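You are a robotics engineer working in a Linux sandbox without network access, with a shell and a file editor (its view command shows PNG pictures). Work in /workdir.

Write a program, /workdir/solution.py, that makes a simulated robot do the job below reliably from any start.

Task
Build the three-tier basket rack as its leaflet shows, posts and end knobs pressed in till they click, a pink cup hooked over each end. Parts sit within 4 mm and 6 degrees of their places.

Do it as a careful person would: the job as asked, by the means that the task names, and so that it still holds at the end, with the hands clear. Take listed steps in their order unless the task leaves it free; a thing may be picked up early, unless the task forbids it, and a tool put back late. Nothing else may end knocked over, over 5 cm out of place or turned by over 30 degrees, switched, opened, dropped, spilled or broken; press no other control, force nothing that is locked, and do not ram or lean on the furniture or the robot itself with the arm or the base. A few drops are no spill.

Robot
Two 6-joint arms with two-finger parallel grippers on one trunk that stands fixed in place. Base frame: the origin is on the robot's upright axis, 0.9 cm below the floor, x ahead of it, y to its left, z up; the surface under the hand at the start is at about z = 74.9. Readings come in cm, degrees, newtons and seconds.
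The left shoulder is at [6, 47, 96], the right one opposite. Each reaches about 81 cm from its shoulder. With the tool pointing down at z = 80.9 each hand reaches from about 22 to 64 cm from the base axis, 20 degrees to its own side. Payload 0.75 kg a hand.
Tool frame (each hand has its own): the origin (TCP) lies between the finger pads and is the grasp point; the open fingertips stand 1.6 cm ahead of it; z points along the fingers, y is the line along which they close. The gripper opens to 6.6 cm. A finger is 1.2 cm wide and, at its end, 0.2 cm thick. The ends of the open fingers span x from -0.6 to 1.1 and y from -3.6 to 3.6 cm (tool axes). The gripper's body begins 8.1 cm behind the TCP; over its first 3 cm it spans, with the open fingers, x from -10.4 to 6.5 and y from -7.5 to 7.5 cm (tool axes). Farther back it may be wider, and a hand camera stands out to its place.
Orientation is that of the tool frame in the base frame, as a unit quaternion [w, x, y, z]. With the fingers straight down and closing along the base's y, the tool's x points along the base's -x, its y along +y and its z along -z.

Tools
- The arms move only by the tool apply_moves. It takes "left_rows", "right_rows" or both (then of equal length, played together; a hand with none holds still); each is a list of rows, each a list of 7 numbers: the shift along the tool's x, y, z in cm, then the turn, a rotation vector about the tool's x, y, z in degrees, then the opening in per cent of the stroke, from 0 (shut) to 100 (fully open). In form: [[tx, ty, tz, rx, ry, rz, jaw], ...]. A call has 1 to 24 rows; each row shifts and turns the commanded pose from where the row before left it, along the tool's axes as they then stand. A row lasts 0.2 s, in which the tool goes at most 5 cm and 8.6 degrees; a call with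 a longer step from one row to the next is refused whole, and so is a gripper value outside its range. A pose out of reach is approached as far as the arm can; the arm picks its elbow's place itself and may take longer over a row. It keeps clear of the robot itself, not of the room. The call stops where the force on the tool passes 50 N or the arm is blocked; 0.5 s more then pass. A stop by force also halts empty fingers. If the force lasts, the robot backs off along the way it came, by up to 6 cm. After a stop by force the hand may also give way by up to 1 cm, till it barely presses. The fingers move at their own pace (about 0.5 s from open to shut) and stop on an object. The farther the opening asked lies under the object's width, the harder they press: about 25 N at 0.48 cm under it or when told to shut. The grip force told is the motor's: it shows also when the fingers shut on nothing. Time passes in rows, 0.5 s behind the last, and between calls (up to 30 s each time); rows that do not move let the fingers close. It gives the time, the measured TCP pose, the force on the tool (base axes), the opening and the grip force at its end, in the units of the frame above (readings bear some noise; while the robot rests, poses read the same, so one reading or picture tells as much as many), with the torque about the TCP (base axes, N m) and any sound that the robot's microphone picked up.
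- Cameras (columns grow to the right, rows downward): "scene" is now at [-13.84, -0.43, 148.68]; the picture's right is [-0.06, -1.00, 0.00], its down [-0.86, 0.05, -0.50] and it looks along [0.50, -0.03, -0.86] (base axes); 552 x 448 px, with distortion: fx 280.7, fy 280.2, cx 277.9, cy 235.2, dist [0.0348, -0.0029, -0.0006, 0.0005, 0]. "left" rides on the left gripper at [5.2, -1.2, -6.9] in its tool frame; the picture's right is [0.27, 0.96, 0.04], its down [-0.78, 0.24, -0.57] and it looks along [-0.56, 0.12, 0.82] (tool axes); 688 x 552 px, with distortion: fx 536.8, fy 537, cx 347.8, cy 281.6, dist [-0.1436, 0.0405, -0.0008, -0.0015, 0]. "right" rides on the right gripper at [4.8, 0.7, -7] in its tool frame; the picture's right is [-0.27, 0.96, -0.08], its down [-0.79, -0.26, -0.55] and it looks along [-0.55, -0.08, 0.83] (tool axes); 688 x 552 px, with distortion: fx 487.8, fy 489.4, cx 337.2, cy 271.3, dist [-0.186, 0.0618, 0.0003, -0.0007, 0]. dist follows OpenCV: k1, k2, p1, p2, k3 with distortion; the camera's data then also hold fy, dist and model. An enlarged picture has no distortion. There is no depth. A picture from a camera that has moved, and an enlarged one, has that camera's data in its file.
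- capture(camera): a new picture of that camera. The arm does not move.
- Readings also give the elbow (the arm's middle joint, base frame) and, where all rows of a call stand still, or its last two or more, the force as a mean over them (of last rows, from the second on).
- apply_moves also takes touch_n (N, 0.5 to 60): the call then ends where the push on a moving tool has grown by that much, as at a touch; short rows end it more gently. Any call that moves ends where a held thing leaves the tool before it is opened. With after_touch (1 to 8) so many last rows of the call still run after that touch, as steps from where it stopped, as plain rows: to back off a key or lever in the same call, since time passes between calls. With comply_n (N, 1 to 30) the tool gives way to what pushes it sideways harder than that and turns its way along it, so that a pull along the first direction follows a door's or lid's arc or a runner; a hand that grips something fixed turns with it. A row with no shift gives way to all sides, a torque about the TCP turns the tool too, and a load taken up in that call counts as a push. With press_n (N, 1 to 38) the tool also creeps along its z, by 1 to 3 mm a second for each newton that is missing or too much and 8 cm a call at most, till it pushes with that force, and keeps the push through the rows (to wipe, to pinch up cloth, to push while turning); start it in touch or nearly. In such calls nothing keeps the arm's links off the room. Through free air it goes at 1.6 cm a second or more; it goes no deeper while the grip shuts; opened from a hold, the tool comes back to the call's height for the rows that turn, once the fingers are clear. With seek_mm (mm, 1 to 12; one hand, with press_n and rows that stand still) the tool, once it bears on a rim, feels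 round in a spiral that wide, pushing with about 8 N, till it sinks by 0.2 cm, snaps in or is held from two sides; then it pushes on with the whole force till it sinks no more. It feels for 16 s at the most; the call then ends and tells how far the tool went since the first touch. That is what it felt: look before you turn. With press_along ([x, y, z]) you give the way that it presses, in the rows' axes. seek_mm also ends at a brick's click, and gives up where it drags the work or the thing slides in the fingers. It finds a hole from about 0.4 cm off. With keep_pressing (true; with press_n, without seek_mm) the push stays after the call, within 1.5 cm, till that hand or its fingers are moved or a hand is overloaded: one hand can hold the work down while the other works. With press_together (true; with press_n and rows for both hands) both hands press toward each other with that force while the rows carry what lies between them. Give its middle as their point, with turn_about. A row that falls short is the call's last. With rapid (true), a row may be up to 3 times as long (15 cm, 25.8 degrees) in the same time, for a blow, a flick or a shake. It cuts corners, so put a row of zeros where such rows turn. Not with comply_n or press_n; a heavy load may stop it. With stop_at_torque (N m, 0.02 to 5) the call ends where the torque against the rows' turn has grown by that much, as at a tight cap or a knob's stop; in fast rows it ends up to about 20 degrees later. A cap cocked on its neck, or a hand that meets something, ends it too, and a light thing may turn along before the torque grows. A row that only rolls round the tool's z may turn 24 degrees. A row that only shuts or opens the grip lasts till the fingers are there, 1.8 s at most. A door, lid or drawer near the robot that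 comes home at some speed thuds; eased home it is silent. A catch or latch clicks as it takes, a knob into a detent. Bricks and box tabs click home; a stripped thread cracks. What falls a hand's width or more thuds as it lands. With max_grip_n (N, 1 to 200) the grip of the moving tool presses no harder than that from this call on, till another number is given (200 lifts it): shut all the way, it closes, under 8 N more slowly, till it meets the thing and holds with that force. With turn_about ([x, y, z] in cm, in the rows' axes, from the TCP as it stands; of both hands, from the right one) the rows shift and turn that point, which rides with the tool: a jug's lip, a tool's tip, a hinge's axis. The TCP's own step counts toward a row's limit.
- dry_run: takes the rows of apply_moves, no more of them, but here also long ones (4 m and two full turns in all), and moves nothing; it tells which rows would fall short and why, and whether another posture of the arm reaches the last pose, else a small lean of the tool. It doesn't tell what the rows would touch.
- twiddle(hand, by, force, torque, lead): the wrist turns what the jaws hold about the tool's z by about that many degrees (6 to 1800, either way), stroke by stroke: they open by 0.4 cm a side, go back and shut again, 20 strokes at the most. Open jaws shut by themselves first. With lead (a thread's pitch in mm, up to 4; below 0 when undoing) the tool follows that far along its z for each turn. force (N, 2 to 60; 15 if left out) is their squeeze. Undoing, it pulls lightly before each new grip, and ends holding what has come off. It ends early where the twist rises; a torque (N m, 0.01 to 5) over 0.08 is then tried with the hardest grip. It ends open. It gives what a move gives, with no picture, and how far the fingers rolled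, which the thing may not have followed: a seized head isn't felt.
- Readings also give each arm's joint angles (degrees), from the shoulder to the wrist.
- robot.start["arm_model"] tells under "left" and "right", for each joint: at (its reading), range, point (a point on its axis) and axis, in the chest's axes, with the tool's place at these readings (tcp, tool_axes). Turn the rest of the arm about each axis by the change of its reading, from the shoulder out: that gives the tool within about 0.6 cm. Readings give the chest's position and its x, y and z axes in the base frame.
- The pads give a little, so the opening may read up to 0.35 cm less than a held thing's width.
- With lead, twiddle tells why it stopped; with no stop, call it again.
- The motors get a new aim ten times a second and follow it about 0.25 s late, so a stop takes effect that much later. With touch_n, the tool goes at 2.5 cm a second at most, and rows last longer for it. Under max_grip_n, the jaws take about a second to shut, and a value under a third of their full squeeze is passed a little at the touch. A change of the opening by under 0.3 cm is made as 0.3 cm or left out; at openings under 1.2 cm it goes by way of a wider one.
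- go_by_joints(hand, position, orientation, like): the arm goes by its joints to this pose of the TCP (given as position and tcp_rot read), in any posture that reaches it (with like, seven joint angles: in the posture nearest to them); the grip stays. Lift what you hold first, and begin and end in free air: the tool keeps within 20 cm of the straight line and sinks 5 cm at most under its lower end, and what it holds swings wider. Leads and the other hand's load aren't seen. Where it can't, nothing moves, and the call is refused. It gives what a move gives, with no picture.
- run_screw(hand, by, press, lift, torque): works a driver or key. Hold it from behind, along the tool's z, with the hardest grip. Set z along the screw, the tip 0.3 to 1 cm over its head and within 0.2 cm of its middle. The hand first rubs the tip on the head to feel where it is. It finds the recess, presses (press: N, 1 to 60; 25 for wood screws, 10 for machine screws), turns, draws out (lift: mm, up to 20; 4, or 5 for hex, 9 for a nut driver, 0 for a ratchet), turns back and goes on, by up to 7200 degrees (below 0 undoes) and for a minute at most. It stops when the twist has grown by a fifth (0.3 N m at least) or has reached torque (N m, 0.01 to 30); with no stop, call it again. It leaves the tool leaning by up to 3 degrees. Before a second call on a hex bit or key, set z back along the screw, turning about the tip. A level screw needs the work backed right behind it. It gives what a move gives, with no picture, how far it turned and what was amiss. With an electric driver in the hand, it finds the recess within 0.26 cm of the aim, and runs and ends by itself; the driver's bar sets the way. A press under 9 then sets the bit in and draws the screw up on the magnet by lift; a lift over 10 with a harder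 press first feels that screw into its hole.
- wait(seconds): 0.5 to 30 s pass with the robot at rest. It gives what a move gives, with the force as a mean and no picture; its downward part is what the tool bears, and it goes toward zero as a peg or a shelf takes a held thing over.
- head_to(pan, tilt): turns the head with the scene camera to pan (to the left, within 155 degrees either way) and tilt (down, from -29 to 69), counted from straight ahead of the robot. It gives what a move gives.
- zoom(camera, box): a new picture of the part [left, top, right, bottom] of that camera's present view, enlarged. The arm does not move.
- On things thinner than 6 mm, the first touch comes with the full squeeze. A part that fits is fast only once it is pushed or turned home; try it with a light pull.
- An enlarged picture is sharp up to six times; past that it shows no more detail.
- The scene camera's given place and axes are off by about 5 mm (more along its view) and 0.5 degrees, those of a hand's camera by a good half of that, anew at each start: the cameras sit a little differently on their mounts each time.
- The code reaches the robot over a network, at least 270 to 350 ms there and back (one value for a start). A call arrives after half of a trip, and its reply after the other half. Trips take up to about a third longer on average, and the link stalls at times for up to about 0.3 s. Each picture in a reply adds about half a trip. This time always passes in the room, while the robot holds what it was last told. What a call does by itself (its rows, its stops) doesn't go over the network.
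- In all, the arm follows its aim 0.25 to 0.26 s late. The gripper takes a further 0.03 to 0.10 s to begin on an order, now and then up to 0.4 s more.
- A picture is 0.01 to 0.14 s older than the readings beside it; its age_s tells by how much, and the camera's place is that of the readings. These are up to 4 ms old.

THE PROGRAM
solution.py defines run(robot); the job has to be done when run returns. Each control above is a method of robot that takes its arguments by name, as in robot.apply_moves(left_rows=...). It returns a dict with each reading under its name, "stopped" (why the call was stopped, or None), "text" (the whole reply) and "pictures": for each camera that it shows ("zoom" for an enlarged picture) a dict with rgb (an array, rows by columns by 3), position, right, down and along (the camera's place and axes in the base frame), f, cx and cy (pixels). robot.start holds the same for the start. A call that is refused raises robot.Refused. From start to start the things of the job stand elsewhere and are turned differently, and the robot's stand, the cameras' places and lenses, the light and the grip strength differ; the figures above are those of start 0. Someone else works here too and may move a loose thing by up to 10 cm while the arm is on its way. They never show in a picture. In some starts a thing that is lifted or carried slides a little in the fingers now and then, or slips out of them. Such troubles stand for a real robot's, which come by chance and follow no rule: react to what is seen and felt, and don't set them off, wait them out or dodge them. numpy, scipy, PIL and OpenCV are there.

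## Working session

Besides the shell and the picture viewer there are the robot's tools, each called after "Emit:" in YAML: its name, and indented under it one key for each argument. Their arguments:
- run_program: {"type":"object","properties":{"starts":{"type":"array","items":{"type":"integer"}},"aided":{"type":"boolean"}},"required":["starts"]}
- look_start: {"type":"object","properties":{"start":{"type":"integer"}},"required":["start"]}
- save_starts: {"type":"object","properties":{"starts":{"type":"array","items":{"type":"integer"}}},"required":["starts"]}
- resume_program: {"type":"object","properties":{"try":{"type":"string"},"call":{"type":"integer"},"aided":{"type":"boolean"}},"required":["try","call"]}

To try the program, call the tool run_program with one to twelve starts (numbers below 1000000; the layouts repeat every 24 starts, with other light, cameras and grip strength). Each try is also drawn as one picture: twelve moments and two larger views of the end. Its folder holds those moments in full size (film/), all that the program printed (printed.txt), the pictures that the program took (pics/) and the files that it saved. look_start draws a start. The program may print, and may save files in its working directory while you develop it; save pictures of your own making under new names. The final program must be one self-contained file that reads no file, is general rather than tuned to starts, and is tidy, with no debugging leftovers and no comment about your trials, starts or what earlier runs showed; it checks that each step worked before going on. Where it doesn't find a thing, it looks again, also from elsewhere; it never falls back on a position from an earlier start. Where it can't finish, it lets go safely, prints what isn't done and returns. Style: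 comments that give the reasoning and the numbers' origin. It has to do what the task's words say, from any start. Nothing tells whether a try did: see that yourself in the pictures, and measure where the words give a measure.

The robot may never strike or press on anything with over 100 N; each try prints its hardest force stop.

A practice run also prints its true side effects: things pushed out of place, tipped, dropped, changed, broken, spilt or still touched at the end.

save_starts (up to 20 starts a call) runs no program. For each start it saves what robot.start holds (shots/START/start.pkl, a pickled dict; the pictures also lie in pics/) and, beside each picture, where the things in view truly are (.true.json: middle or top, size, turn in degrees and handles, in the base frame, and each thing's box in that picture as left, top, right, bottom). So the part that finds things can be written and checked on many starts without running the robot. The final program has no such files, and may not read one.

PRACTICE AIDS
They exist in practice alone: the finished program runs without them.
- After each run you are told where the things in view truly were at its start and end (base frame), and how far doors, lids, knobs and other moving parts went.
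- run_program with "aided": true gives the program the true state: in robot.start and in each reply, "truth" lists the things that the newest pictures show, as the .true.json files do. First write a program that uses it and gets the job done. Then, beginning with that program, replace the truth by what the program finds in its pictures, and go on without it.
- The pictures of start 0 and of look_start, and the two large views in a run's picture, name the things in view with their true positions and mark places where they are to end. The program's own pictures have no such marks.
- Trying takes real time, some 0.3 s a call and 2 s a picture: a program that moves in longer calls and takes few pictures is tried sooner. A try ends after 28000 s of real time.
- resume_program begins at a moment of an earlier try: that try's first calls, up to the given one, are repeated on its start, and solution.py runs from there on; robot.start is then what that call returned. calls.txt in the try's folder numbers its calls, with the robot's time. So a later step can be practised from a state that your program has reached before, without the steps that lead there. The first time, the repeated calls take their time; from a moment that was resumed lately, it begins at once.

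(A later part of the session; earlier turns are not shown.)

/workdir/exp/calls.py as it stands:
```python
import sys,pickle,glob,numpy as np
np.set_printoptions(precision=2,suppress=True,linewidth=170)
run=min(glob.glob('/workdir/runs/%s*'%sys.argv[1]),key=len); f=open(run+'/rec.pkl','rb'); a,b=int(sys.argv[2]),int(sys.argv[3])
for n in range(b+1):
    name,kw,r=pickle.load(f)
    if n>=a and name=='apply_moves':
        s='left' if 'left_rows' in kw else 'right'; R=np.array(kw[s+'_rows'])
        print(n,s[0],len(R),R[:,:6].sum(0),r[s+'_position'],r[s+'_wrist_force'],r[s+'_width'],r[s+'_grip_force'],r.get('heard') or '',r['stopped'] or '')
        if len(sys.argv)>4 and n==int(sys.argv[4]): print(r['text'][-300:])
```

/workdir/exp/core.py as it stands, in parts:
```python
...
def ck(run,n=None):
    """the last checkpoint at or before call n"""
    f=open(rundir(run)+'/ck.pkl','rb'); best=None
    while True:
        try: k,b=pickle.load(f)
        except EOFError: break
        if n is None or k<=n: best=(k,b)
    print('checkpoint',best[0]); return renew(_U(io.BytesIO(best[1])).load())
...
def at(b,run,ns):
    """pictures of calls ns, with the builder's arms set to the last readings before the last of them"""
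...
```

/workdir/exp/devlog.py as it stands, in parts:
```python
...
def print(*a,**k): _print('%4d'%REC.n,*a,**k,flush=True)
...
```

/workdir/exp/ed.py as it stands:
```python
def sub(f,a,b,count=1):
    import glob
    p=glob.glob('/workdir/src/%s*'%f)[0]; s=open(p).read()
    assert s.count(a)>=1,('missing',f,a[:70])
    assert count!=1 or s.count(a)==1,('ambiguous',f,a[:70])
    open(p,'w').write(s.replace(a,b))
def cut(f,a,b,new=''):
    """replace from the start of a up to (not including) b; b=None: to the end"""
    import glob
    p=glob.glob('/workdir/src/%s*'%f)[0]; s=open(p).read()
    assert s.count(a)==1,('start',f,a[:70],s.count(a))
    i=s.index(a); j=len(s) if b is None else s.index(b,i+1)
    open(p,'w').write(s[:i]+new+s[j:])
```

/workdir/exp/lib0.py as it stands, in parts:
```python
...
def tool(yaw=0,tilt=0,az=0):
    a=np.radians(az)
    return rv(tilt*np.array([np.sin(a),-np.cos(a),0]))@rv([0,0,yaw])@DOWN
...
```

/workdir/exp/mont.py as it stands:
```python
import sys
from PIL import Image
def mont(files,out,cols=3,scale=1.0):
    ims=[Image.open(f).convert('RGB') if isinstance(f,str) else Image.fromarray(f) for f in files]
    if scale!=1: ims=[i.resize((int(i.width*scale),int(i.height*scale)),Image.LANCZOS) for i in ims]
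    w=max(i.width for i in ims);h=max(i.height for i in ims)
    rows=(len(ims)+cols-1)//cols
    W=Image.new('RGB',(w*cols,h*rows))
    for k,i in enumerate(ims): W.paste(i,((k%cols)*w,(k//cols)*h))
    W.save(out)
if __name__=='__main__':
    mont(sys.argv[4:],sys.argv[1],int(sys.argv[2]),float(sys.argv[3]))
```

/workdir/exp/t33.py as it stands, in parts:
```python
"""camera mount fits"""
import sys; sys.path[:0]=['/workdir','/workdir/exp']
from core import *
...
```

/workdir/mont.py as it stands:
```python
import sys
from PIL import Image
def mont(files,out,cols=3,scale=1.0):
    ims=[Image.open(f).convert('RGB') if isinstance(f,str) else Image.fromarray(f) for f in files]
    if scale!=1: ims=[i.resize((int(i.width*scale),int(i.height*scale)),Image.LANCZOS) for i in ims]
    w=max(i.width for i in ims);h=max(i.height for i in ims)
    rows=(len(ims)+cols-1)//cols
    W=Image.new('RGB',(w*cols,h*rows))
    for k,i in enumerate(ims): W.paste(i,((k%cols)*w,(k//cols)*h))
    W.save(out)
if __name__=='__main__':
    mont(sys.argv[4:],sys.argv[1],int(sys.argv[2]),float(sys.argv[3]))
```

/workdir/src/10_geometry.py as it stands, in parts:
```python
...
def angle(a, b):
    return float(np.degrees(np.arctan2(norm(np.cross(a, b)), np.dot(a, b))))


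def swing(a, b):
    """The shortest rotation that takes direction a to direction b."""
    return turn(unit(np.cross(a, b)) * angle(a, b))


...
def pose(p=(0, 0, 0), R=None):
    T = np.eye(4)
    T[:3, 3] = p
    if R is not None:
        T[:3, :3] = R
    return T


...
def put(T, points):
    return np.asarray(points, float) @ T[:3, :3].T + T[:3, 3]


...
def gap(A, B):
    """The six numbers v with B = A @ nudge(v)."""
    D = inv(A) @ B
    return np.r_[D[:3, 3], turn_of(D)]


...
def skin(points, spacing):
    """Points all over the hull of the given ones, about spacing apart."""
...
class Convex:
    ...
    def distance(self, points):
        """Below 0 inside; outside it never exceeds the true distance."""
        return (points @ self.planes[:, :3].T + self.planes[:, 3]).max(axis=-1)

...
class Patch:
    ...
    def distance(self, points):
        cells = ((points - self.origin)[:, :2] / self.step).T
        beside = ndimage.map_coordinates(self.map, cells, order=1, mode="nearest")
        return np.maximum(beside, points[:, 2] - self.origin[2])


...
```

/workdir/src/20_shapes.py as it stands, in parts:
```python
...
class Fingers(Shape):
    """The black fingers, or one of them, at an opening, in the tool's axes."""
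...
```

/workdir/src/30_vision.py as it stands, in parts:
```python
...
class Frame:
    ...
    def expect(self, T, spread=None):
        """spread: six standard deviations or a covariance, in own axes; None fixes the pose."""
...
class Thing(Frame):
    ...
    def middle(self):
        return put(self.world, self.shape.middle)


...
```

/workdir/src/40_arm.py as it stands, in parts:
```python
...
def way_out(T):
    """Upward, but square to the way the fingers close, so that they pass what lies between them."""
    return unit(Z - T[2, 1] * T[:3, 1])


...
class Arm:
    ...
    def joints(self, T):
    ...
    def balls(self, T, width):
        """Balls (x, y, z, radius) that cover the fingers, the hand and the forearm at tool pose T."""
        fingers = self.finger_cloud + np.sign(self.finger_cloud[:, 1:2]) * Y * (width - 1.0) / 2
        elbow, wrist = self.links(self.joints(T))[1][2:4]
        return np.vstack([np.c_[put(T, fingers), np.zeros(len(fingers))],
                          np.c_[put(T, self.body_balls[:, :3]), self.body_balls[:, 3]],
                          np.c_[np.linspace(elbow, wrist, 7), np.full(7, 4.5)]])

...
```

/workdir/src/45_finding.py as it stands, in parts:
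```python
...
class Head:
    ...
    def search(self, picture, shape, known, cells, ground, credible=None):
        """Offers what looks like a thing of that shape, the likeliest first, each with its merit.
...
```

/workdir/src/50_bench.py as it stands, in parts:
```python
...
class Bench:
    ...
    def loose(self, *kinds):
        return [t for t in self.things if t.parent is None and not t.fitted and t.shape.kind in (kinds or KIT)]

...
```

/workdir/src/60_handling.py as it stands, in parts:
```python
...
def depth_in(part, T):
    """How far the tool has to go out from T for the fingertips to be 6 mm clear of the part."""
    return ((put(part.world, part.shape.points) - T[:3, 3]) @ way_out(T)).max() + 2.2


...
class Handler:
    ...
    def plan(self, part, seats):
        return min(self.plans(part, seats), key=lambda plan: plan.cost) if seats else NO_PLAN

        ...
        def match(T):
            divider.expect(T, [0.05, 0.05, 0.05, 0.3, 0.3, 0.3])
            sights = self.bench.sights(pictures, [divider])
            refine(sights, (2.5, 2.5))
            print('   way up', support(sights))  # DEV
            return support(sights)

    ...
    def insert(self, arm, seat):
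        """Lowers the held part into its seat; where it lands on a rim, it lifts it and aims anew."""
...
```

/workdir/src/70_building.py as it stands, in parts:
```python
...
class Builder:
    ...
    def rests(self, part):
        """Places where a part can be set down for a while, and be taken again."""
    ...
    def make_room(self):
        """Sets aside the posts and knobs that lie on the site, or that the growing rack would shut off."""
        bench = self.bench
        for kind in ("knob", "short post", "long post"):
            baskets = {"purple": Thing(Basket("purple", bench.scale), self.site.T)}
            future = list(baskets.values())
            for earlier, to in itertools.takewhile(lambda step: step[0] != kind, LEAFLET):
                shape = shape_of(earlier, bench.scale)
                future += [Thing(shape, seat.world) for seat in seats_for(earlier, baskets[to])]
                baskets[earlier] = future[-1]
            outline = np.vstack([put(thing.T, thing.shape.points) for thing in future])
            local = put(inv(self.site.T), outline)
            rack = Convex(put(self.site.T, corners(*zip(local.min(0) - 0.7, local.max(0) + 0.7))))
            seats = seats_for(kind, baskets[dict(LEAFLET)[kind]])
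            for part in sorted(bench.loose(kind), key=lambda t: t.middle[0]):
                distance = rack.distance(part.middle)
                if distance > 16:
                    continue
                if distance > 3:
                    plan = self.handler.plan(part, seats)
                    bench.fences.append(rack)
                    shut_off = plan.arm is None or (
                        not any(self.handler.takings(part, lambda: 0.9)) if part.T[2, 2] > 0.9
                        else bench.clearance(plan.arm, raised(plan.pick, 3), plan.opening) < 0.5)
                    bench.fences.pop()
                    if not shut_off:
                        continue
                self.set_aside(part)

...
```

View /tmp/m.png

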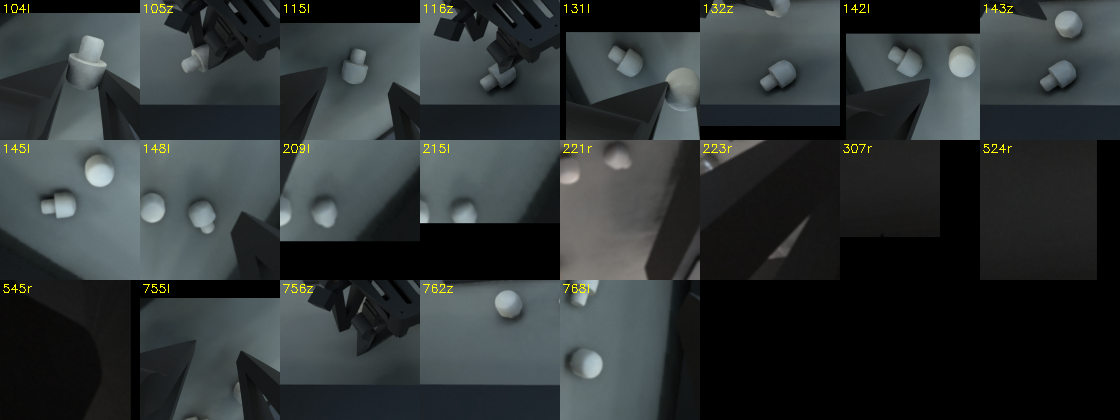

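```bash
cd /workdir && ls runs/028_start54/film | head -20; python3 - <<'E'
import glob,cv2,numpy as np
rows=[]
for r in ('028_start54','028_start61','026_start47','025_start39','025_start43'):
    fs=sorted(glob.glob(f'/workdir/runs/{r}/film/*.png'))[3:11]
    ims=[cv2.imread(f) for f in fs]
    h,w=ims[0].shape[:2]
    rows.append(np.hstack([cv2.resize(cv2.convertScaleAbs(i[int(.53*h):int(.64*h),int(.25*w):int(.36*w)],alpha=1.6),(160,130),interpolation=cv2.INTER_CUBIC) for i in ims]))
cv2.imwrite('/tmp/m.png',np.vstack(rows))
E
```

```text
00_0s.png
01_32s.png
02_98s.png
03_142s.png
04_320s.png
05_490s.png
06_789s.png
07_1078s.png
08_1325s.png
09_1551s.png
10_1920s.png
11_2178s.png
```

View /tmp/m.png

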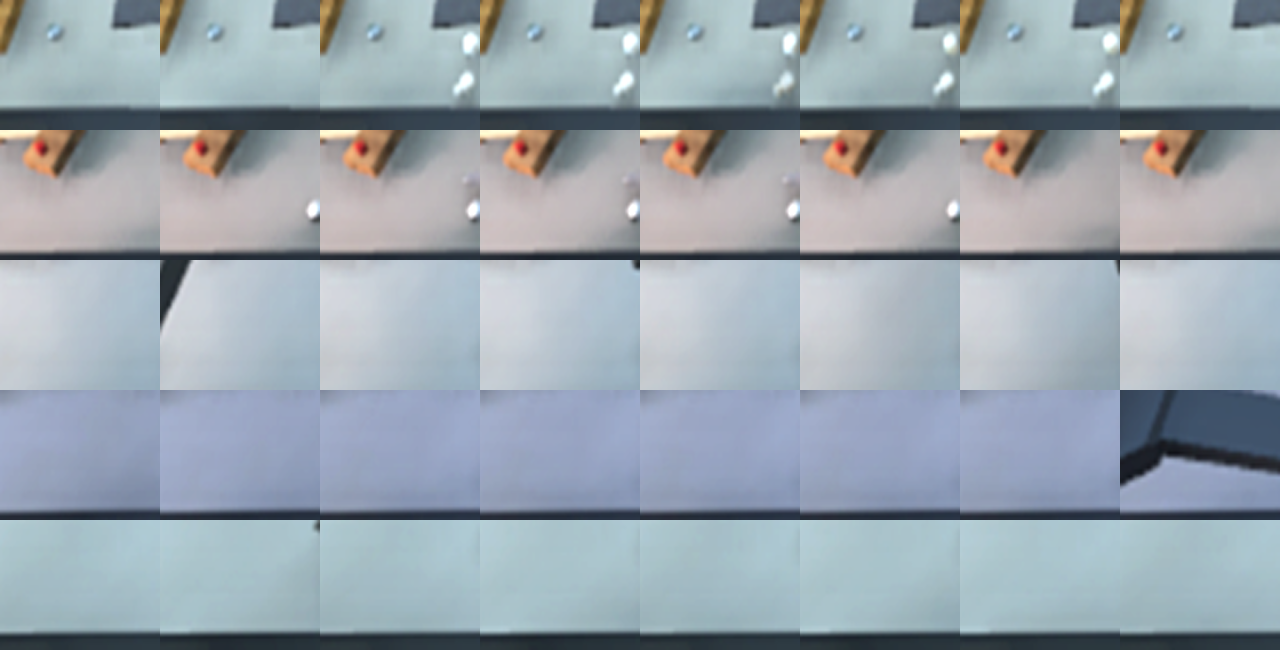

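```bash
cd /workdir && W=150 exp/lg 028_start61 929 990 'rival|lifted|at pick|press'; sed -n 120,140p exp/core.py
```

```text
 929 TAKE knob t=1841.0 right cost 0.50 open 4.3 tilt 33 slant 0 [31.56 -29.36 76.04] -> [20.49 11.03 97.37] [48. 31. 112. -23. 65. 149.]
 934 seen [-0.16 -0.05 0.4] [-7.38 -2.77 -1.51] [(0.95, 65), (0.79, 22)]
 940 shut 2.15 2.32
 946 held [0. 0.12 -0.03 6.65 0.4 0.12] [(0.8, 83)]
 946 rack [-0.05 -0.06 0.02] [(0.94, 34), (0.8, 158)]
 949 held [0.02 0.01 -0.01 0.81 -0.69 -0.03] [(0.88, 83)]
 949 rack [-0.06 0.03 -0.41] [(0.82, 62), (0.63, 54)]
 951 aligned 2 [0.01 1.66] 1.94 [5.2 17. 3.9]
 952 down [0.09 1.46] 0.42 0.5 11
 953 down [0.25 1.45] -0.16 0.8 11
 954 down [0.1 1.44] -0.88 6.4 11
 958 held [0.01 -0.05 -0.02 -4.08 -1.33 0.21] [(0.83, 74)]
 958 rack [0.01 -0.01 -0.11] [(0.86, 63), (0.64, 53)]
 959 aligned 1 [0.08 1.63] 0.62 [-4.6 -19.1 -5.7]
 960 down [0.15 1.44] -0.68 2.7 11
 961 down [0.32 1.44] -0.98 10.2 11
 966 held [0. -0.04 -0.03 -0.59 -0.43 0.14] [(0.87, 72)]
 966 rack [-0.07 -0.02 -0.19] [(0.84, 61), (0.61, 62)]
 969 aligned 3 [0.06 1.78] -0.09 [0.2 -1.4 5.]
 970 down [0.06 1.78] -0.45 -2.6 11
 971 down [0.12 1.76] -0.83 -2.2 11
 972 down [0.25 1.77] -1.42 10.5 11
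 977 held [0.01 -0.34 -0.36 0.8 1.78 -0.07] [(0.64, 69)]
 977 held [0.02 -0.3 -0.35 -4.97 7.41 0.67] [(0.88, 68)]
 977 rack [0.02 -0.01 0.35] [(0.85, 61), (0.63, 60)]
 978 aligned 1 [0.17 1.35] 0.53 [-6.4 -19.5 -5.7]
 979 down [0.04 0.87] 0.31 2.0 11
 980 down [0.1 0.23] 0.25 6.5 11
 985 rack [-0.03 -0.03 0.1] [(1.0, 33), (0.73, 178)]
 985 seated True [-0.07 0.03 0.15 -0.04 -0.17 0.] [(0.89, 25), (0.98, 56)]
 989 PRESS left [-68. 6. 91. 0. 82. 7.] [-0.03 0.04 0.68]
    """yields (n, builder at the last checkpoint before n with the readings of n, pictures n-1 and n)"""
    f=open(rundir(run)+'/ck.pkl','rb'); cks=[]
    while True:
        try: cks.append(pickle.load(f))
        except EOFError: break
    f=open(rundir(run)+'/rec.pkl','rb'); prev=None
    for n in range(max(ns,default=-1)+1):
        x=pickle.load(f)[2]
        if 'left_position' in x: state=x
        if n in ns:
            b=renew(_U(io.BytesIO([c for k,c in cks if k<=n][-1])).load()); B=b.bench; b.link.state=state
            for a in B.arms: a.refresh()
            out=[]
            for y in (prev,x):
                if not y.get('pictures'): continue
                k,p=list(full(y)['pictures'].items())[0]
                a={'left':B.arms[0],'right':B.arms[1]}.get(k)
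                out.append(Picture(p,a.camera,a.grey) if a else Picture(p,B.head.view,B.head.grey))
            yield n,b,out
        prev=x
def quiet(f,*a,**k):
```

```bash
cd /workdir && cat > /tmp/a.py <<'E'
import glob,re,collections
for f in sorted(glob.glob('/workdir/runs/02[568]*/log.txt')):
    kind=None; H=collections.OrderedDict()
    for l in open(f):
        m=re.search(r'TAKE (.*?) t=',l)
        if m: kind=m.group(1)
        m=re.match(r' *(\d+) +held \[(.*?)\] (\[.*\])',l)
        if m:
            s=eval(m.group(3)); n=sum(c for _,c in s)
            H.setdefault((int(m.group(1)),kind),[]).append((round(sum(a*c for a,c in s)/max(n,1),2),[round(float(x),1) for x in m.group(2).split()]))
    for (n,kind),v in H.items():
        sc=[s-0.02*k for (s,_),k in zip(v,(1,4,3))]; w=sc.index(max(sc))
        if w>0 or max(sc)<.6: print(f.split('/')[3],n,kind,w,[s for s,_ in v],v[w][1])
E
python3 /tmp/a.py;  W=150 exp/lg 028_start88 198 236 'rival|lifted|press'; python3 exp/calls.py 028_start88 200 206 | cut -c1-150
```

```text
025_start25 152 knob 2 [0.71, 0.8, 0.79] [-0.2, -0.0, 1.1, 0.5, -6.4, 1.2]
025_start25 753 knob 2 [0.6, 0.6, 0.66] [0.0, 0.0, 1.5, -7.8, -1.3, -0.5]
025_start33 506 divider 0 [0.55] [0.0, -0.1, -0.0, 0.7, 0.1, 0.9]
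026_start41 93 knob 1 [0.76, 0.89] [-0.2, -0.0, 0.0, -2.7, 2.4, -0.1]
026_start46 92 knob 2 [0.69, 0.74, 0.74] [0.1, -0.0, 1.5, -3.2, -5.8, 2.0]
026_start47 118 knob 2 [0.65, 0.69, 0.74] [-0.3, -0.1, 1.4, -4.3, 14.9, -2.4]
026_start49 485 divider 1 [0.72, 0.82] [0.0, 0.1, -0.1, -3.9, -0.2, 0.5]
026_start50 116 knob 1 [0.7, 0.82, 0.78] [-0.2, 0.1, 0.0, -13.0, 13.8, -2.4]
026_start50 926 knob 1 [0.76, 0.84] [-0.1, -0.1, 0.0, 2.9, -0.1, 0.7]
026_start51 126 knob 1 [0.76, 0.86] [-0.2, 0.1, 0.1, -2.6, -0.7, 2.1]
026_start52 92 knob 1 [0.71, 0.81, 0.77] [-0.0, 0.2, -0.1, 2.5, 2.8, 2.2]
026_start58 107 knob 2 [0.72, 0.77, 0.77] [0.2, 1.2, 0.1, 7.6, 0.3, 1.3]
026_start58 969 knob 2 [0.77, 0.8, 0.93] [0.0, 0.0, 1.4, -0.6, -0.8, 4.4]
026_start58 1009 cup 1 [0.56, 0.74, 0.71] [0.1, 0.1, -0.0, 0.1, 0.0, 0.0]
026_start59 757 knob 1 [0.71, 0.79, 0.73] [0.0, 0.1, -0.1, -3.0, -2.2, -2.3]
028_start48 98 knob 1 [0.58, 0.93] [0.5, 0.2, 0.2, -0.9, -11.5, 2.3]
028_start54 304 divider 1 [0.77, 0.9] [0.0, -0.0, -0.2, -0.7, -0.4, 0.0]
028_start54 912 knob 2 [0.74, 0.8, 0.8] [-0.0, -0.0, 1.5, 0.7, 0.6, 1.9]
028_start60 828 knob 1 [0.69, 0.79, 0.61] [-0.2, 0.1, 0.0, -2.4, -2.6, -1.4]
028_start61 858 knob 1 [0.72, 0.91] [-0.1, -0.0, -0.0, 3.5, -3.6, 1.2]
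028_start61 901 knob 2 [0.7, 0.77, 0.77] [-0.1, 0.0, 1.5, 0.3, 0.2, 0.5]
028_start61 904 knob 2 [0.73, 0.79, 0.81] [-0.0, -0.0, 1.6, -1.8, -0.1, 0.5]
028_start61 977 knob 1 [0.64, 0.88] [0.0, -0.3, -0.3, -5.0, 7.4, 0.7]
028_start62 154 knob 2 [0.69, 0.77, 0.8] [-0.1, -0.0, 1.7, 4.6, -10.4, 0.1]
028_start62 456 long post 2 [0.79, 0.81, 0.99] [-0.0, 0.0, 1.5, 0.1, 0.1, -1.4]
028_start63 192 divider 1 [0.62, 0.99] [0.0, -0.1, -0.3, -0.5, -0.6, -0.2]
028_start68 806 knob 2 [0.78, 0.75, 0.83] [-0.0, 0.1, 1.6, 0.7, 0.1, -0.1]
028_start88 128 knob 2 [0.64, 0.69, 0.68] [0.6, 0.1, 1.7, -0.8, -5.9, 2.4]
028_start88 188 knob 1 [0.66, 0.74, 0.69] [-0.0, 0.4, -0.2, -0.2, 1.0, 2.4]
028_start88 338 divider 1 [0.62, 0.87] [-0.1, -0.2, 0.3, -0.3, 0.8, 0.8]
028_start88 581 divider 1 [0.69, 0.87] [0.1, -0.3, -0.3, -1.5, -1.4, 0.9]
 199 seated False [0. 0.1 -0.16 -0.93 0.5 -2.09] [(0.48, 89), (1.0, 82)]
 199 TAKE short post t=516.7 left cost 1.95 open 2.8 tilt 41 slant 0 [45.28 13.94 75.01] -> [31.3 33.65 74.24] [-57. 50. 81. 48. 61. 89.]
 205 seen [0.05 -0.03 -0.04] [0.45 -0.22 -4.4] [(0.95, 109), (0.95, 20)]
 206 at pick [0.68 -1.63 4.38] [-1.5 1.86 -1.27] [2.3 -11.8 25.4]
 206 Setback: the fingers do not get round the short post
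 216 TAKE short post t=565.7 left cost 2.15 open 2.8 tilt 38 slant 0 [45.33 13.91 74.97] -> [31.3 33.65 74.24] [-55. 45. 90. 52. 49. -100.]
 221 seen [-0.11 -0.02 0.07] [-1.2 0.18 -2.92] [(0.94, 89), (1.0, 15)]
 226 at pick [0.08 0.02 0.14] [-0.2 -0.38 -0.12] [2.1 -2.3 5.]
 227 shut 1.9 2.01
 233 held [-0.01 -0.09 -0.16 0.87 -0.44 -0.37] [(0.98, 63), (0.86, 75)]
 236 aligned 2 [0.04 0.38] 0.01 [-5.9 8.7 6.3]
200 r 11 [ 15.77 -16.54 -28.41  -3.43 -14.24  31.82] [28.76, -44.77, 111.76] [1.3, 1.0, -7.5] 4.49 0.0  
201 l 24 [-25.25  15.39  -4.77 -29.86  25.56 166.44] [44.8, 17.58, 112.19] [-13.2, 17.5, -10.5] 2.86 0.1  
202 l 13 [-15.49  15.57  21.73   0.08  -1.44   3.41] [44.17, 11.47, 82.26] [1.6, -2.4, 4.8] 2.86 0.2  
203 l 5 [-2.02 -0.13  3.43  0.07  0.45 -0.7 ] [44.27, 12.35, 79.38] [3.6, -10.2, 13.2] 2.72 0.1  
206 l 4 [-1.29 -0.22  1.67  0.52 -0.57  0.59] [44.48, 12.38, 79.29] [2.3, -11.8, 25.4] 2.69 0.2  
```

```bash
cd /workdir && cat > /tmp/a.py <<'E'
import sys; sys.path[:0]=['/workdir','/workdir/exp']
exec(open('/workdir/exp/core.py').read())
run='028_start88'
b=ck(run,100); B=b.bench; H=b.handler
for t in B.loose('knob'): B.things.remove(t)
p=min(B.loose('short post'),key=lambda t:t.middle[1]); pl=H.plan(p,b.rests(p)); a=pl.arm; pu=B.loose('purple')[0]
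print(pl.cost,pl.opening,a.joints(pl.pick).round(),way_out(pl.pick),depth_in(p,pl.pick))
def d(T,w,dense=False):
    f=Fingers(w); pts=np.vstack([skin(q.points,.1) for q in f.pieces]) if dense else a.balls(np.eye(4)+0*T,w)[:len(a.finger_cloud),:3]
    return round(min(q.distance(put(T,pts)).min() for q in pu.pieces),2)
for h in np.arange(0,8,.5): 
    T=pose(h*way_out(pl.pick))@pl.pick; print(h,d(T,pl.opening),d(T,pl.opening,True),end=' | ')
print()
for n in (202,203,206):
    at(b,run,[n]); print(n,d(a.tool.T,a.width,True),swing(way_out(pl.pick),Z)@(a.tool.T-pl.pick)[:3,3],gap(pl.pick,a.tool.T))
E
python3 /tmp/a.py
```

```text
checkpoint 84
1.9496657854796928 2.8057995417137738 [-57.  50.  81.  48.  61.  89.] [ 0.07 -0.32  0.94] 2.8320259051576864
0.0 0.71 0.64 | 0.5 0.65 0.55 | 1.0 0.54 0.46 | 1.5 0.41 0.39 | 2.0 0.29 0.3 | 2.5 0.23 0.21 | 3.0 0.17 0.15 | 3.5 0.12 0.05 | 4.0 0.06 -0.03 | 4.5 0.16 0.03 | 5.0 0.63 0.31 | 5.5 0.65 0.57 | 6.0 1.02 0.97 | 6.5 1.49 1.44 | 7.0 1.97 1.91 | 7.5 2.44 2.39 | 
202 2.6 [-0.08  0.07  7.72] [ 4.54 -0.08 -6.25  0.34 -0.49  0.34]
203 0.07 [ 0.23 -0.13  4.74] [ 2.97  0.17 -3.7  -0.47  1.08 -0.68]
206 -0.05 [ 0.42 -0.16  4.67] [ 3.08  0.25 -3.53 -1.57  2.34 -1.17]
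```

```bash
cd /workdir && cat > /tmp/p.py <<'E'
import sys; sys.path.insert(0,'/workdir/exp')
from ed import *
sub('70','''                if distance > 16:
                    continue
''','''                # What lies close to the purple basket is easier to take once that has gone to the site.
                wedged = any(piece.distance(part.middle) < 4 for t in bench.loose("purple") for piece in t.pieces)
                if distance > (3 if wedged and not part.sunk else 16):
                    continue
''')
E
python3 /tmp/p.py; python3 exp/lint.py; cat > /tmp/a.py <<'E'
import sys; sys.path[:0]=['/workdir','/workdir/exp']
exec(open('/workdir/exp/core.py').read())
b=ck('028_start88',100); B=b.bench; H=b.handler
for t in B.loose('knob'): B.things.remove(t)
p=min(B.loose('short post'),key=lambda t:t.middle[1]); pu=B.loose('purple')[0]
print(min(q.distance(p.middle) for q in pu.pieces))
pu.expect(b.site.T); pl=H.plan(p,b.rests(p)); print(pl.cost,pl.opening,angle(pl.pick[:3,2],-Z))
E
python3 /tmp/a.py; cat src/30_vision.py
```

```text
checkpoint 84
2.2870808064447448
2.4108230422457586 2.8057995417137738 33.883327858575335
# ----------------------------------------------------------------------------
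# Vision. Everything is measured the same way: a shape's edges are drawn into
# the pictures, and the poses are shifted till they lie on the edges seen there.
# ----------------------------------------------------------------------------

# Neighbouring samples of one edge err together, so each is trusted to 2 pixels
# only, although an edge is found to about a quarter of a pixel.
EDGE_SIGMA = 2.0


class Frame:
    """An uncertain pose within a parent frame (None: the world)."""

    effects = np.eye(6)

    def __init__(self, T, spread=None, parent=None):
        self.parent = parent
        self.expect(T, spread)

    def expect(self, T, spread=None):
        """spread: six standard deviations or a covariance, in own axes; None fixes the pose."""
        self.T, self.prior = T.copy(), T.copy()
        self.cov = self.info = None
        if spread is not None:
            spread = np.asarray(spread, float)
            self.cov = np.diag(spread ** 2) if spread.ndim == 1 else spread
            self.info = np.linalg.inv(self.cov)

    @property
    def world(self):
        return self.T if self.parent is None else self.parent.world @ self.T

    def chain(self):
        return [self] + (self.parent.chain() if self.parent else [])

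    @property
    def unknown(self):
        return self

    def lack(self):
        return gap(self.T, self.prior)

    def move(self, step):
        self.T = self.T @ nudge(step)


class Flaws:
    """Small unknown errors that several frames share."""

    def __init__(self, spread):
        self.values, self.cov = np.zeros(len(spread)), np.diag(np.square(spread))
        self.info = np.linalg.inv(self.cov)

    def lack(self):
        return -self.values

    def move(self, step):
        self.values = self.values + step


class Flawed(Frame):
    """A frame that flaws move off its reading; effects (6 rows) tells how."""

    def __init__(self, reading, flaws, effects, parent=None):
        self.reading, self.flaws, self.effects, self.parent = reading, flaws, effects, parent

    @property
    def T(self):
        return self.reading @ nudge(self.effects @ self.flaws.values)

    @property
    def unknown(self):
        return self.flaws


class Thing(Frame):
    """A frame with a shape."""

    def __init__(self, shape, T, spread=None, parent=None):
        super().__init__(T, spread, parent)
        self.shape = shape
        self.sunk = False  # it stands in its wooden holder, which hides its foot
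        self.fitted = False  # it has become a part of the rack
        self.clicked = False
        self.origin = None  # the seat that it was taken from

    @property
    def pieces(self):
        return placed(self.shape.pieces, tuple(self.world.flat))

    @property
    def bulk(self):
        """What the hands keep off. They come and go from above, so they must not get under a tier."""
        return placed(self.shape.columns if self.fitted else self.shape.pieces, tuple(self.world.flat))

    @property
    def middle(self):
        return put(self.world, self.shape.middle)


class Picture(Frame):
    """A picture; as a frame it is its camera (x right, y down, z along the view)."""

    def __init__(self, data, camera=None, grey=None):
        axes = squared(np.array([data["right"], data["down"], data["along"]]).T)
        super().__init__(pose() if camera else pose(data["position"], axes), parent=camera)
        raw = data["rgb"].astype(np.float32)
        self.rgb = cv2.GaussianBlur(raw, (0, 0), 0.7)
        self.size = np.array(raw.shape[1::-1])
        self.f = np.array([data["f"], data.get("fy", data["f"])])
        self.c = np.array([data["cx"], data["cy"]])
        self.dist = np.array(data.get("dist", np.zeros(5)), float)
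        self.grain = max(0.5, 1.5 * float(np.median(abs(raw - self.rgb))))
        self.grey = grey  # the bare table's colour in this camera
        self.robot = None  # the robot's parts, where they were when it was taken
        self.stains, self._slopes = {}, {}

    def detached(self):
        """Takes the picture off its camera, so that it keeps its pose when the arm moves on."""
        T, self.parent = self.world, None
        self.expect(T)
        return self

    def hsv(self):
        """Hue, strength and light, with the table's grey as white, which undoes the colour cast."""
        return cv2.split(cv2.cvtColor(self.rgb / np.float32(self.grey), cv2.COLOR_RGB2HSV))

    def project(self, local):
        """Pixels of points in the camera's axes, by OpenCV's lens model."""
        x = local[..., :2] / np.maximum(local[..., 2:], 0.3)
        u, v = x[..., :1], x[..., 1:]
        r2 = np.minimum(u * u + v * v, 1.6)
        k1, k2, p1, p2, _ = self.dist
        skew = np.concatenate([2 * p1 * u * v + p2 * (r2 + 2 * u * u), p1 * (r2 + 2 * v * v) + 2 * p2 * u * v], -1)
        return (x * (1 + k1 * r2 + k2 * r2 * r2) + skew) * self.f + self.c

    def pixels(self, points):
        return self.project(put(inv(self.world), points))

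    def rays(self, uv):
        K = np.array([[self.f[0], 0, self.c[0]], [0, self.f[1], self.c[1]], [0, 0, 1]])
        x = cv2.undistortPoints(np.array(uv, float).reshape(-1, 1, 2), K, self.dist).reshape(-1, 2)
        return unit(np.c_[x, np.ones(len(x))]) @ self.world[:3, :3].T

    def at_height(self, uv, z):
        rays, eye = self.rays(uv), self.world[:3, 3]
        return eye + rays * (z - eye[2]) / rays[:, 2:]

    def shows(self, uv, border=4):
        return ((uv > border) & (uv < self.size - 1 - border)).all(axis=-1)

    def colours(self, uv):
        uv = np.asarray(uv, np.float32)
        grid = uv.reshape(len(uv), -1, 2)
        return cv2.remap(self.rgb, grid, None, cv2.INTER_LINEAR,
                         borderMode=cv2.BORDER_REPLICATE).reshape(*uv.shape[:-1], 3)

    def per_cm(self, point):
        return self.f[0] / max(put(inv(self.world), point)[2], 5.0)

    def slopes(self, tint):
        """Edge directions at half size, all clear edges counting alike.

        With a tint they point to where that colour fades. Without, either side
        may be the brighter one, so the angle is doubled.
        """
        key = None if tint is None else tuple(tint)
        if key not in self._slopes:
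            image = cv2.GaussianBlur(self.rgb if tint is None else self.rgb @ tint, (0, 0), 1.1)
            gx, gy = (cv2.Sobel(image, cv2.CV_32F, *d) / 8 for d in ((1, 0), (0, 1)))
            floor = 0.5 + 0.4 * self.grain
            if tint is None:
                field = np.dstack([(gx * gx - gy * gy).sum(2), 2 * (gx * gy).sum(2)])
                field /= ((gx * gx + gy * gy).sum(2) + 3 * floor ** 2)[..., None]
            else:
                field = -np.dstack([gx, gy]) / (np.hypot(gx, gy) + floor)[..., None]
            self._slopes[key] = np.ascontiguousarray(cv2.GaussianBlur(field, (0, 0), 0.8)[::2, ::2])
        return self._slopes[key]


class Sight:
    """The edges of one thing as one picture should show them."""

    def __init__(self, picture, thing, screens=()):
        self.picture, self.thing = picture, thing
        self.screens = [other for other in screens if other is not thing]
        self.support, self.count = 0.0, 0

    @property
    def tolerance(self):
        """The miss in pixels that still counts as a match; the shapes are good to about 0.4 mm."""
        return float(np.clip(0.04 * self.picture.per_cm(self.thing.middle), 1.3, 2.0))

    def draw(self, T=None, border=4):
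        picture = self.picture
        T = self.thing.world if T is None else T
        eye = picture.world[:3, 3]
        points, along, outward = self.thing.shape.edges(put(inv(T), eye))
        M = inv(picture.world) @ T
        uv = picture.project(put(M, points))
        keep = picture.shows(uv, border) & (put(M, points)[:, 2] > 4)
        if self.thing.sunk:
            keep &= ~self.thing.shape.buried(points)
        ray = unit(put(T, self.thing.shape.middle) - eye)
        pieces = [piece for other in self.screens
                  if norm(np.cross(ray, other.middle - eye)) < other.shape.radius + 1.5 * self.thing.shape.radius
                  for piece in other.pieces]
        # The line of sight ends 3 mm short, so that a thing is not hidden by what it merely touches.
        world = put(T, points[keep])
        keep[keep] = ~hidden(pieces, eye, world + 0.3 * unit(eye - world), 0.06)
        self.points, self.uv = points[keep], uv[keep]
        tangent = unit(picture.project(put(M, self.points + 0.01 * along[keep])) - self.uv)
        self.normal = np.c_[tangent[:, 1], -tangent[:, 0]]
        out = picture.project(put(M, self.points + 0.01 * outward[keep])) - self.uv
        self.normal[(out * self.normal).sum(1) < 0] *= -1
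        return len(self.points)

    def scores(self, reach, field):
        """How well the drawn edges match at each shift (in steps of 2 pixels) up to reach.

        field holds the picture's slopes and, as a third layer or not at all, where it has the thing's colour.
        """
        r = int(reach / 2) + 1
        cells, inner = (np.round((self.uv - k * self.normal) / 2).astype(int) for k in (0, 2))
        low, high = cells.min(0) - 2, cells.max(0) + 3
        n = self.normal
        if self.thing.shape.tint is None:
            n = np.c_[n[:, 0] ** 2 - n[:, 1] ** 2, 2 * n[:, 0] * n[:, 1]]
        template = np.zeros((*(high - low)[::-1], field.shape[2]), np.float32)
        np.add.at(template[..., :2], tuple((cells - low).T[::-1]), n)
        np.add.at(template[..., 2:], tuple((inner - low).T[::-1]), 0.6)
        window = cv2.warpAffine(field, np.c_[np.eye(2), r - low], tuple(int(v) for v in high - low + 2 * r),
                                flags=cv2.INTER_NEAREST)
        _, score, _, at = cv2.minMaxLoc(cv2.matchTemplate(window, template, cv2.TM_CCORR))
        return score / (len(cells) + 10), 2.0 * (np.array(at) - r)

    def slide(self, reach_cm, poses=(None,)):
        """Finds the thing roughly: the best of the poses, slid about in the picture."""
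        reach = reach_cm * self.picture.per_cm(self.thing.middle)
        best = (0.0, None, None)
        for T in poses:
            if self.draw(T, border=-reach / 2) < 12:
                continue
            score, shift = self.scores(reach, self.picture.slopes(self.thing.shape.tint))
            if score > best[0]:
                best = (score, T, shift)
        score, T, shift = best
        if shift is None:
            self.points = self.points[:0]
        else:
            self.draw(T, border=-reach / 2)
            self.found, self.weight = self.uv + shift, np.ones(len(self.uv))
        return score, T

    def snap(self, reach):
        """Finds each edge sample's edge within reach pixels along its normal."""
        if not self.draw():
            return
        steps = np.arange(-reach - 1, reach + 1.01, 0.5)
        line = self.uv[:, None] + steps[None, :, None] * self.normal[:, None]
        side = 1.5 * self.normal[:, None, ::-1] * [1, -1]
        colours = sum(self.picture.colours(line + k * side) for k in (-1, 0, 1)) / 3
        fall = colours[:, :-2] - colours[:, 2:]
        tint = self.thing.shape.tint
        fall = norm(fall, axis=2) / 1.4 if tint is None else fall @ tint
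        before, here, after, steps = fall[:, :-2], fall[:, 1:-1], fall[:, 2:], steps[2:-2]
        least = 0.6 + 0.6 * self.picture.grain
        peaks = np.where((here >= before) & (here > after) & (here > least), here, 0.0)
        # The root keeps a strong edge nearby from outbidding the thing's own, weaker one.
        pick = np.arange(len(peaks)), (np.sqrt(peaks) * np.exp(-0.5 * (steps / reach) ** 2)).argmax(1)
        bend = np.minimum(before[pick] - 2 * here[pick] + after[pick], -1e-6)
        offset = steps[pick[1]] + 0.25 * np.clip((before[pick] - after[pick]) / bend, -1, 1)
        self.found = self.uv + offset[:, None] * self.normal
        self.weight = np.minimum(peaks[pick] / (3 * least), 1.0)

    def misses(self):
        """Each sample's miss in pixels, its place in the world and the miss's gradient there."""
        world = put(self.thing.world, self.points)
        uv = self.picture.pixels(world[None] + np.vstack([np.zeros(3), 0.01 * np.eye(3)])[:, None])
        miss = ((uv - self.found) * self.normal).sum(2)
        return miss[0], world, (miss[1:] - miss[0]).T / 0.01


def unknowns(sights):
    found = dict.fromkeys(frame.unknown for s in sights for frame in s.thing.chain() + s.picture.chain())
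    return [unknown for unknown in found if unknown.info is not None]


def adjust(sights, tolerance, rounds=3):
    """Robust Gauss-Newton steps on all that is uncertain behind the sights."""
    slots, size = {}, 0
    for unknown in unknowns(sights):
        slots[unknown] = slice(size, size + len(unknown.info))
        size += len(unknown.info)
    for _ in range(rounds if size else 0):
        A, b = np.zeros((size, size)), np.zeros(size)
        for unknown, slot in slots.items():
            A[slot, slot] = unknown.info
            b[slot] = unknown.info @ unknown.lack()
        for sight in sights:
            if not len(sight.points):
                continue
            miss, world, slope = sight.misses()
            J = np.zeros((len(miss), size))
            for sign, chain in ((1, sight.thing.chain()), (-1, sight.picture.chain())):
                for frame in chain:
                    if frame.unknown in slots:
                        W = frame.world
                        moment = np.radians(np.cross(world - W[:3, 3], slope))
                        own = np.c_[slope @ W[:3, :3], moment @ W[:3, :3]]
                        J[:, slots[frame.unknown]] += sign * own @ frame.effects
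            weight = sight.weight / (1 + (miss / tolerance) ** 2) ** 2 / EDGE_SIGMA ** 2
            A += J.T @ (J * weight[:, None])
            b -= J.T @ (miss * weight)
        cov = np.linalg.inv(A)
        step = cov @ b
        for unknown, slot in slots.items():
            unknown.move(step[slot])
            unknown.cov = cov[slot, slot]


def refine(sights, reaches=(7, 4, 2.5, 2.5)):
    """Fits the sights' frames, and notes the share of each sight's edges that was found."""
    for reach in reaches:
        for sight in sights:
            sight.snap(reach)
        adjust(sights, 0.6 * reach)
    for sight in sights:
        sight.count = len(sight.points)
        if sight.count:
            # Without a tint any edge counts, and grain alone makes faint ones: these count less.
            worth = sight.weight if sight.thing.shape.tint is None else np.minimum(2 * sight.weight, 1)
            sight.support = float(np.mean(worth * (abs(sight.misses()[0]) < sight.tolerance)))


def support(sights):
    return sum(s.support * s.count for s in sights) / (sum(s.count for s in sights) + 5)


def locate(sights, reach_cm, tries=10, enough=0.88):
    """Fits from several first guesses, drawn from the frames' spreads, and keeps the best.

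    One fit alone can settle a little way along a wall, where most edges still match.
    """
    frames = unknowns(sights)
    first = [frame.T.copy() for frame in frames]
    expected = sum(sight.draw() for sight in sights)
    fullest = sorted(sights, key=lambda sight: len(sight.points))[-1:]
    dice = np.random.default_rng(1)
    best = (-np.inf, first)
    for attempt in range(tries):
        for frame, T in zip(frames, first):
            scatter = np.linalg.cholesky(np.linalg.inv(frame.info)) @ dice.normal(size=6)
            frame.T = T @ nudge(scatter * (attempt > 2))
        if attempt:
            # A sight that shows little may slide to the wrong place, so every other guess does without those.
            leading = sights if attempt % 2 else fullest
            for sight in leading:
                sight.slide(reach_cm)
            adjust(leading, 200.0)
        refine(sights, (12, 8, 5, 3) if attempt else (6, 4, 3))
        share = support(sights) * min(1, sum(sight.count for sight in sights) / (0.8 * expected + 1))
        strain = sum(gap(f.prior, f.T) @ f.info @ gap(f.prior, f.T) for f in frames)
        if share - 0.002 * strain > best[0]:
            best = (share - 0.002 * strain, [frame.T.copy() for frame in frames])
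        if best[0] > enough:
            break
    for frame, T in zip(frames, best[1]):
        frame.T = T
    refine(sights, (3, 2.5))
```

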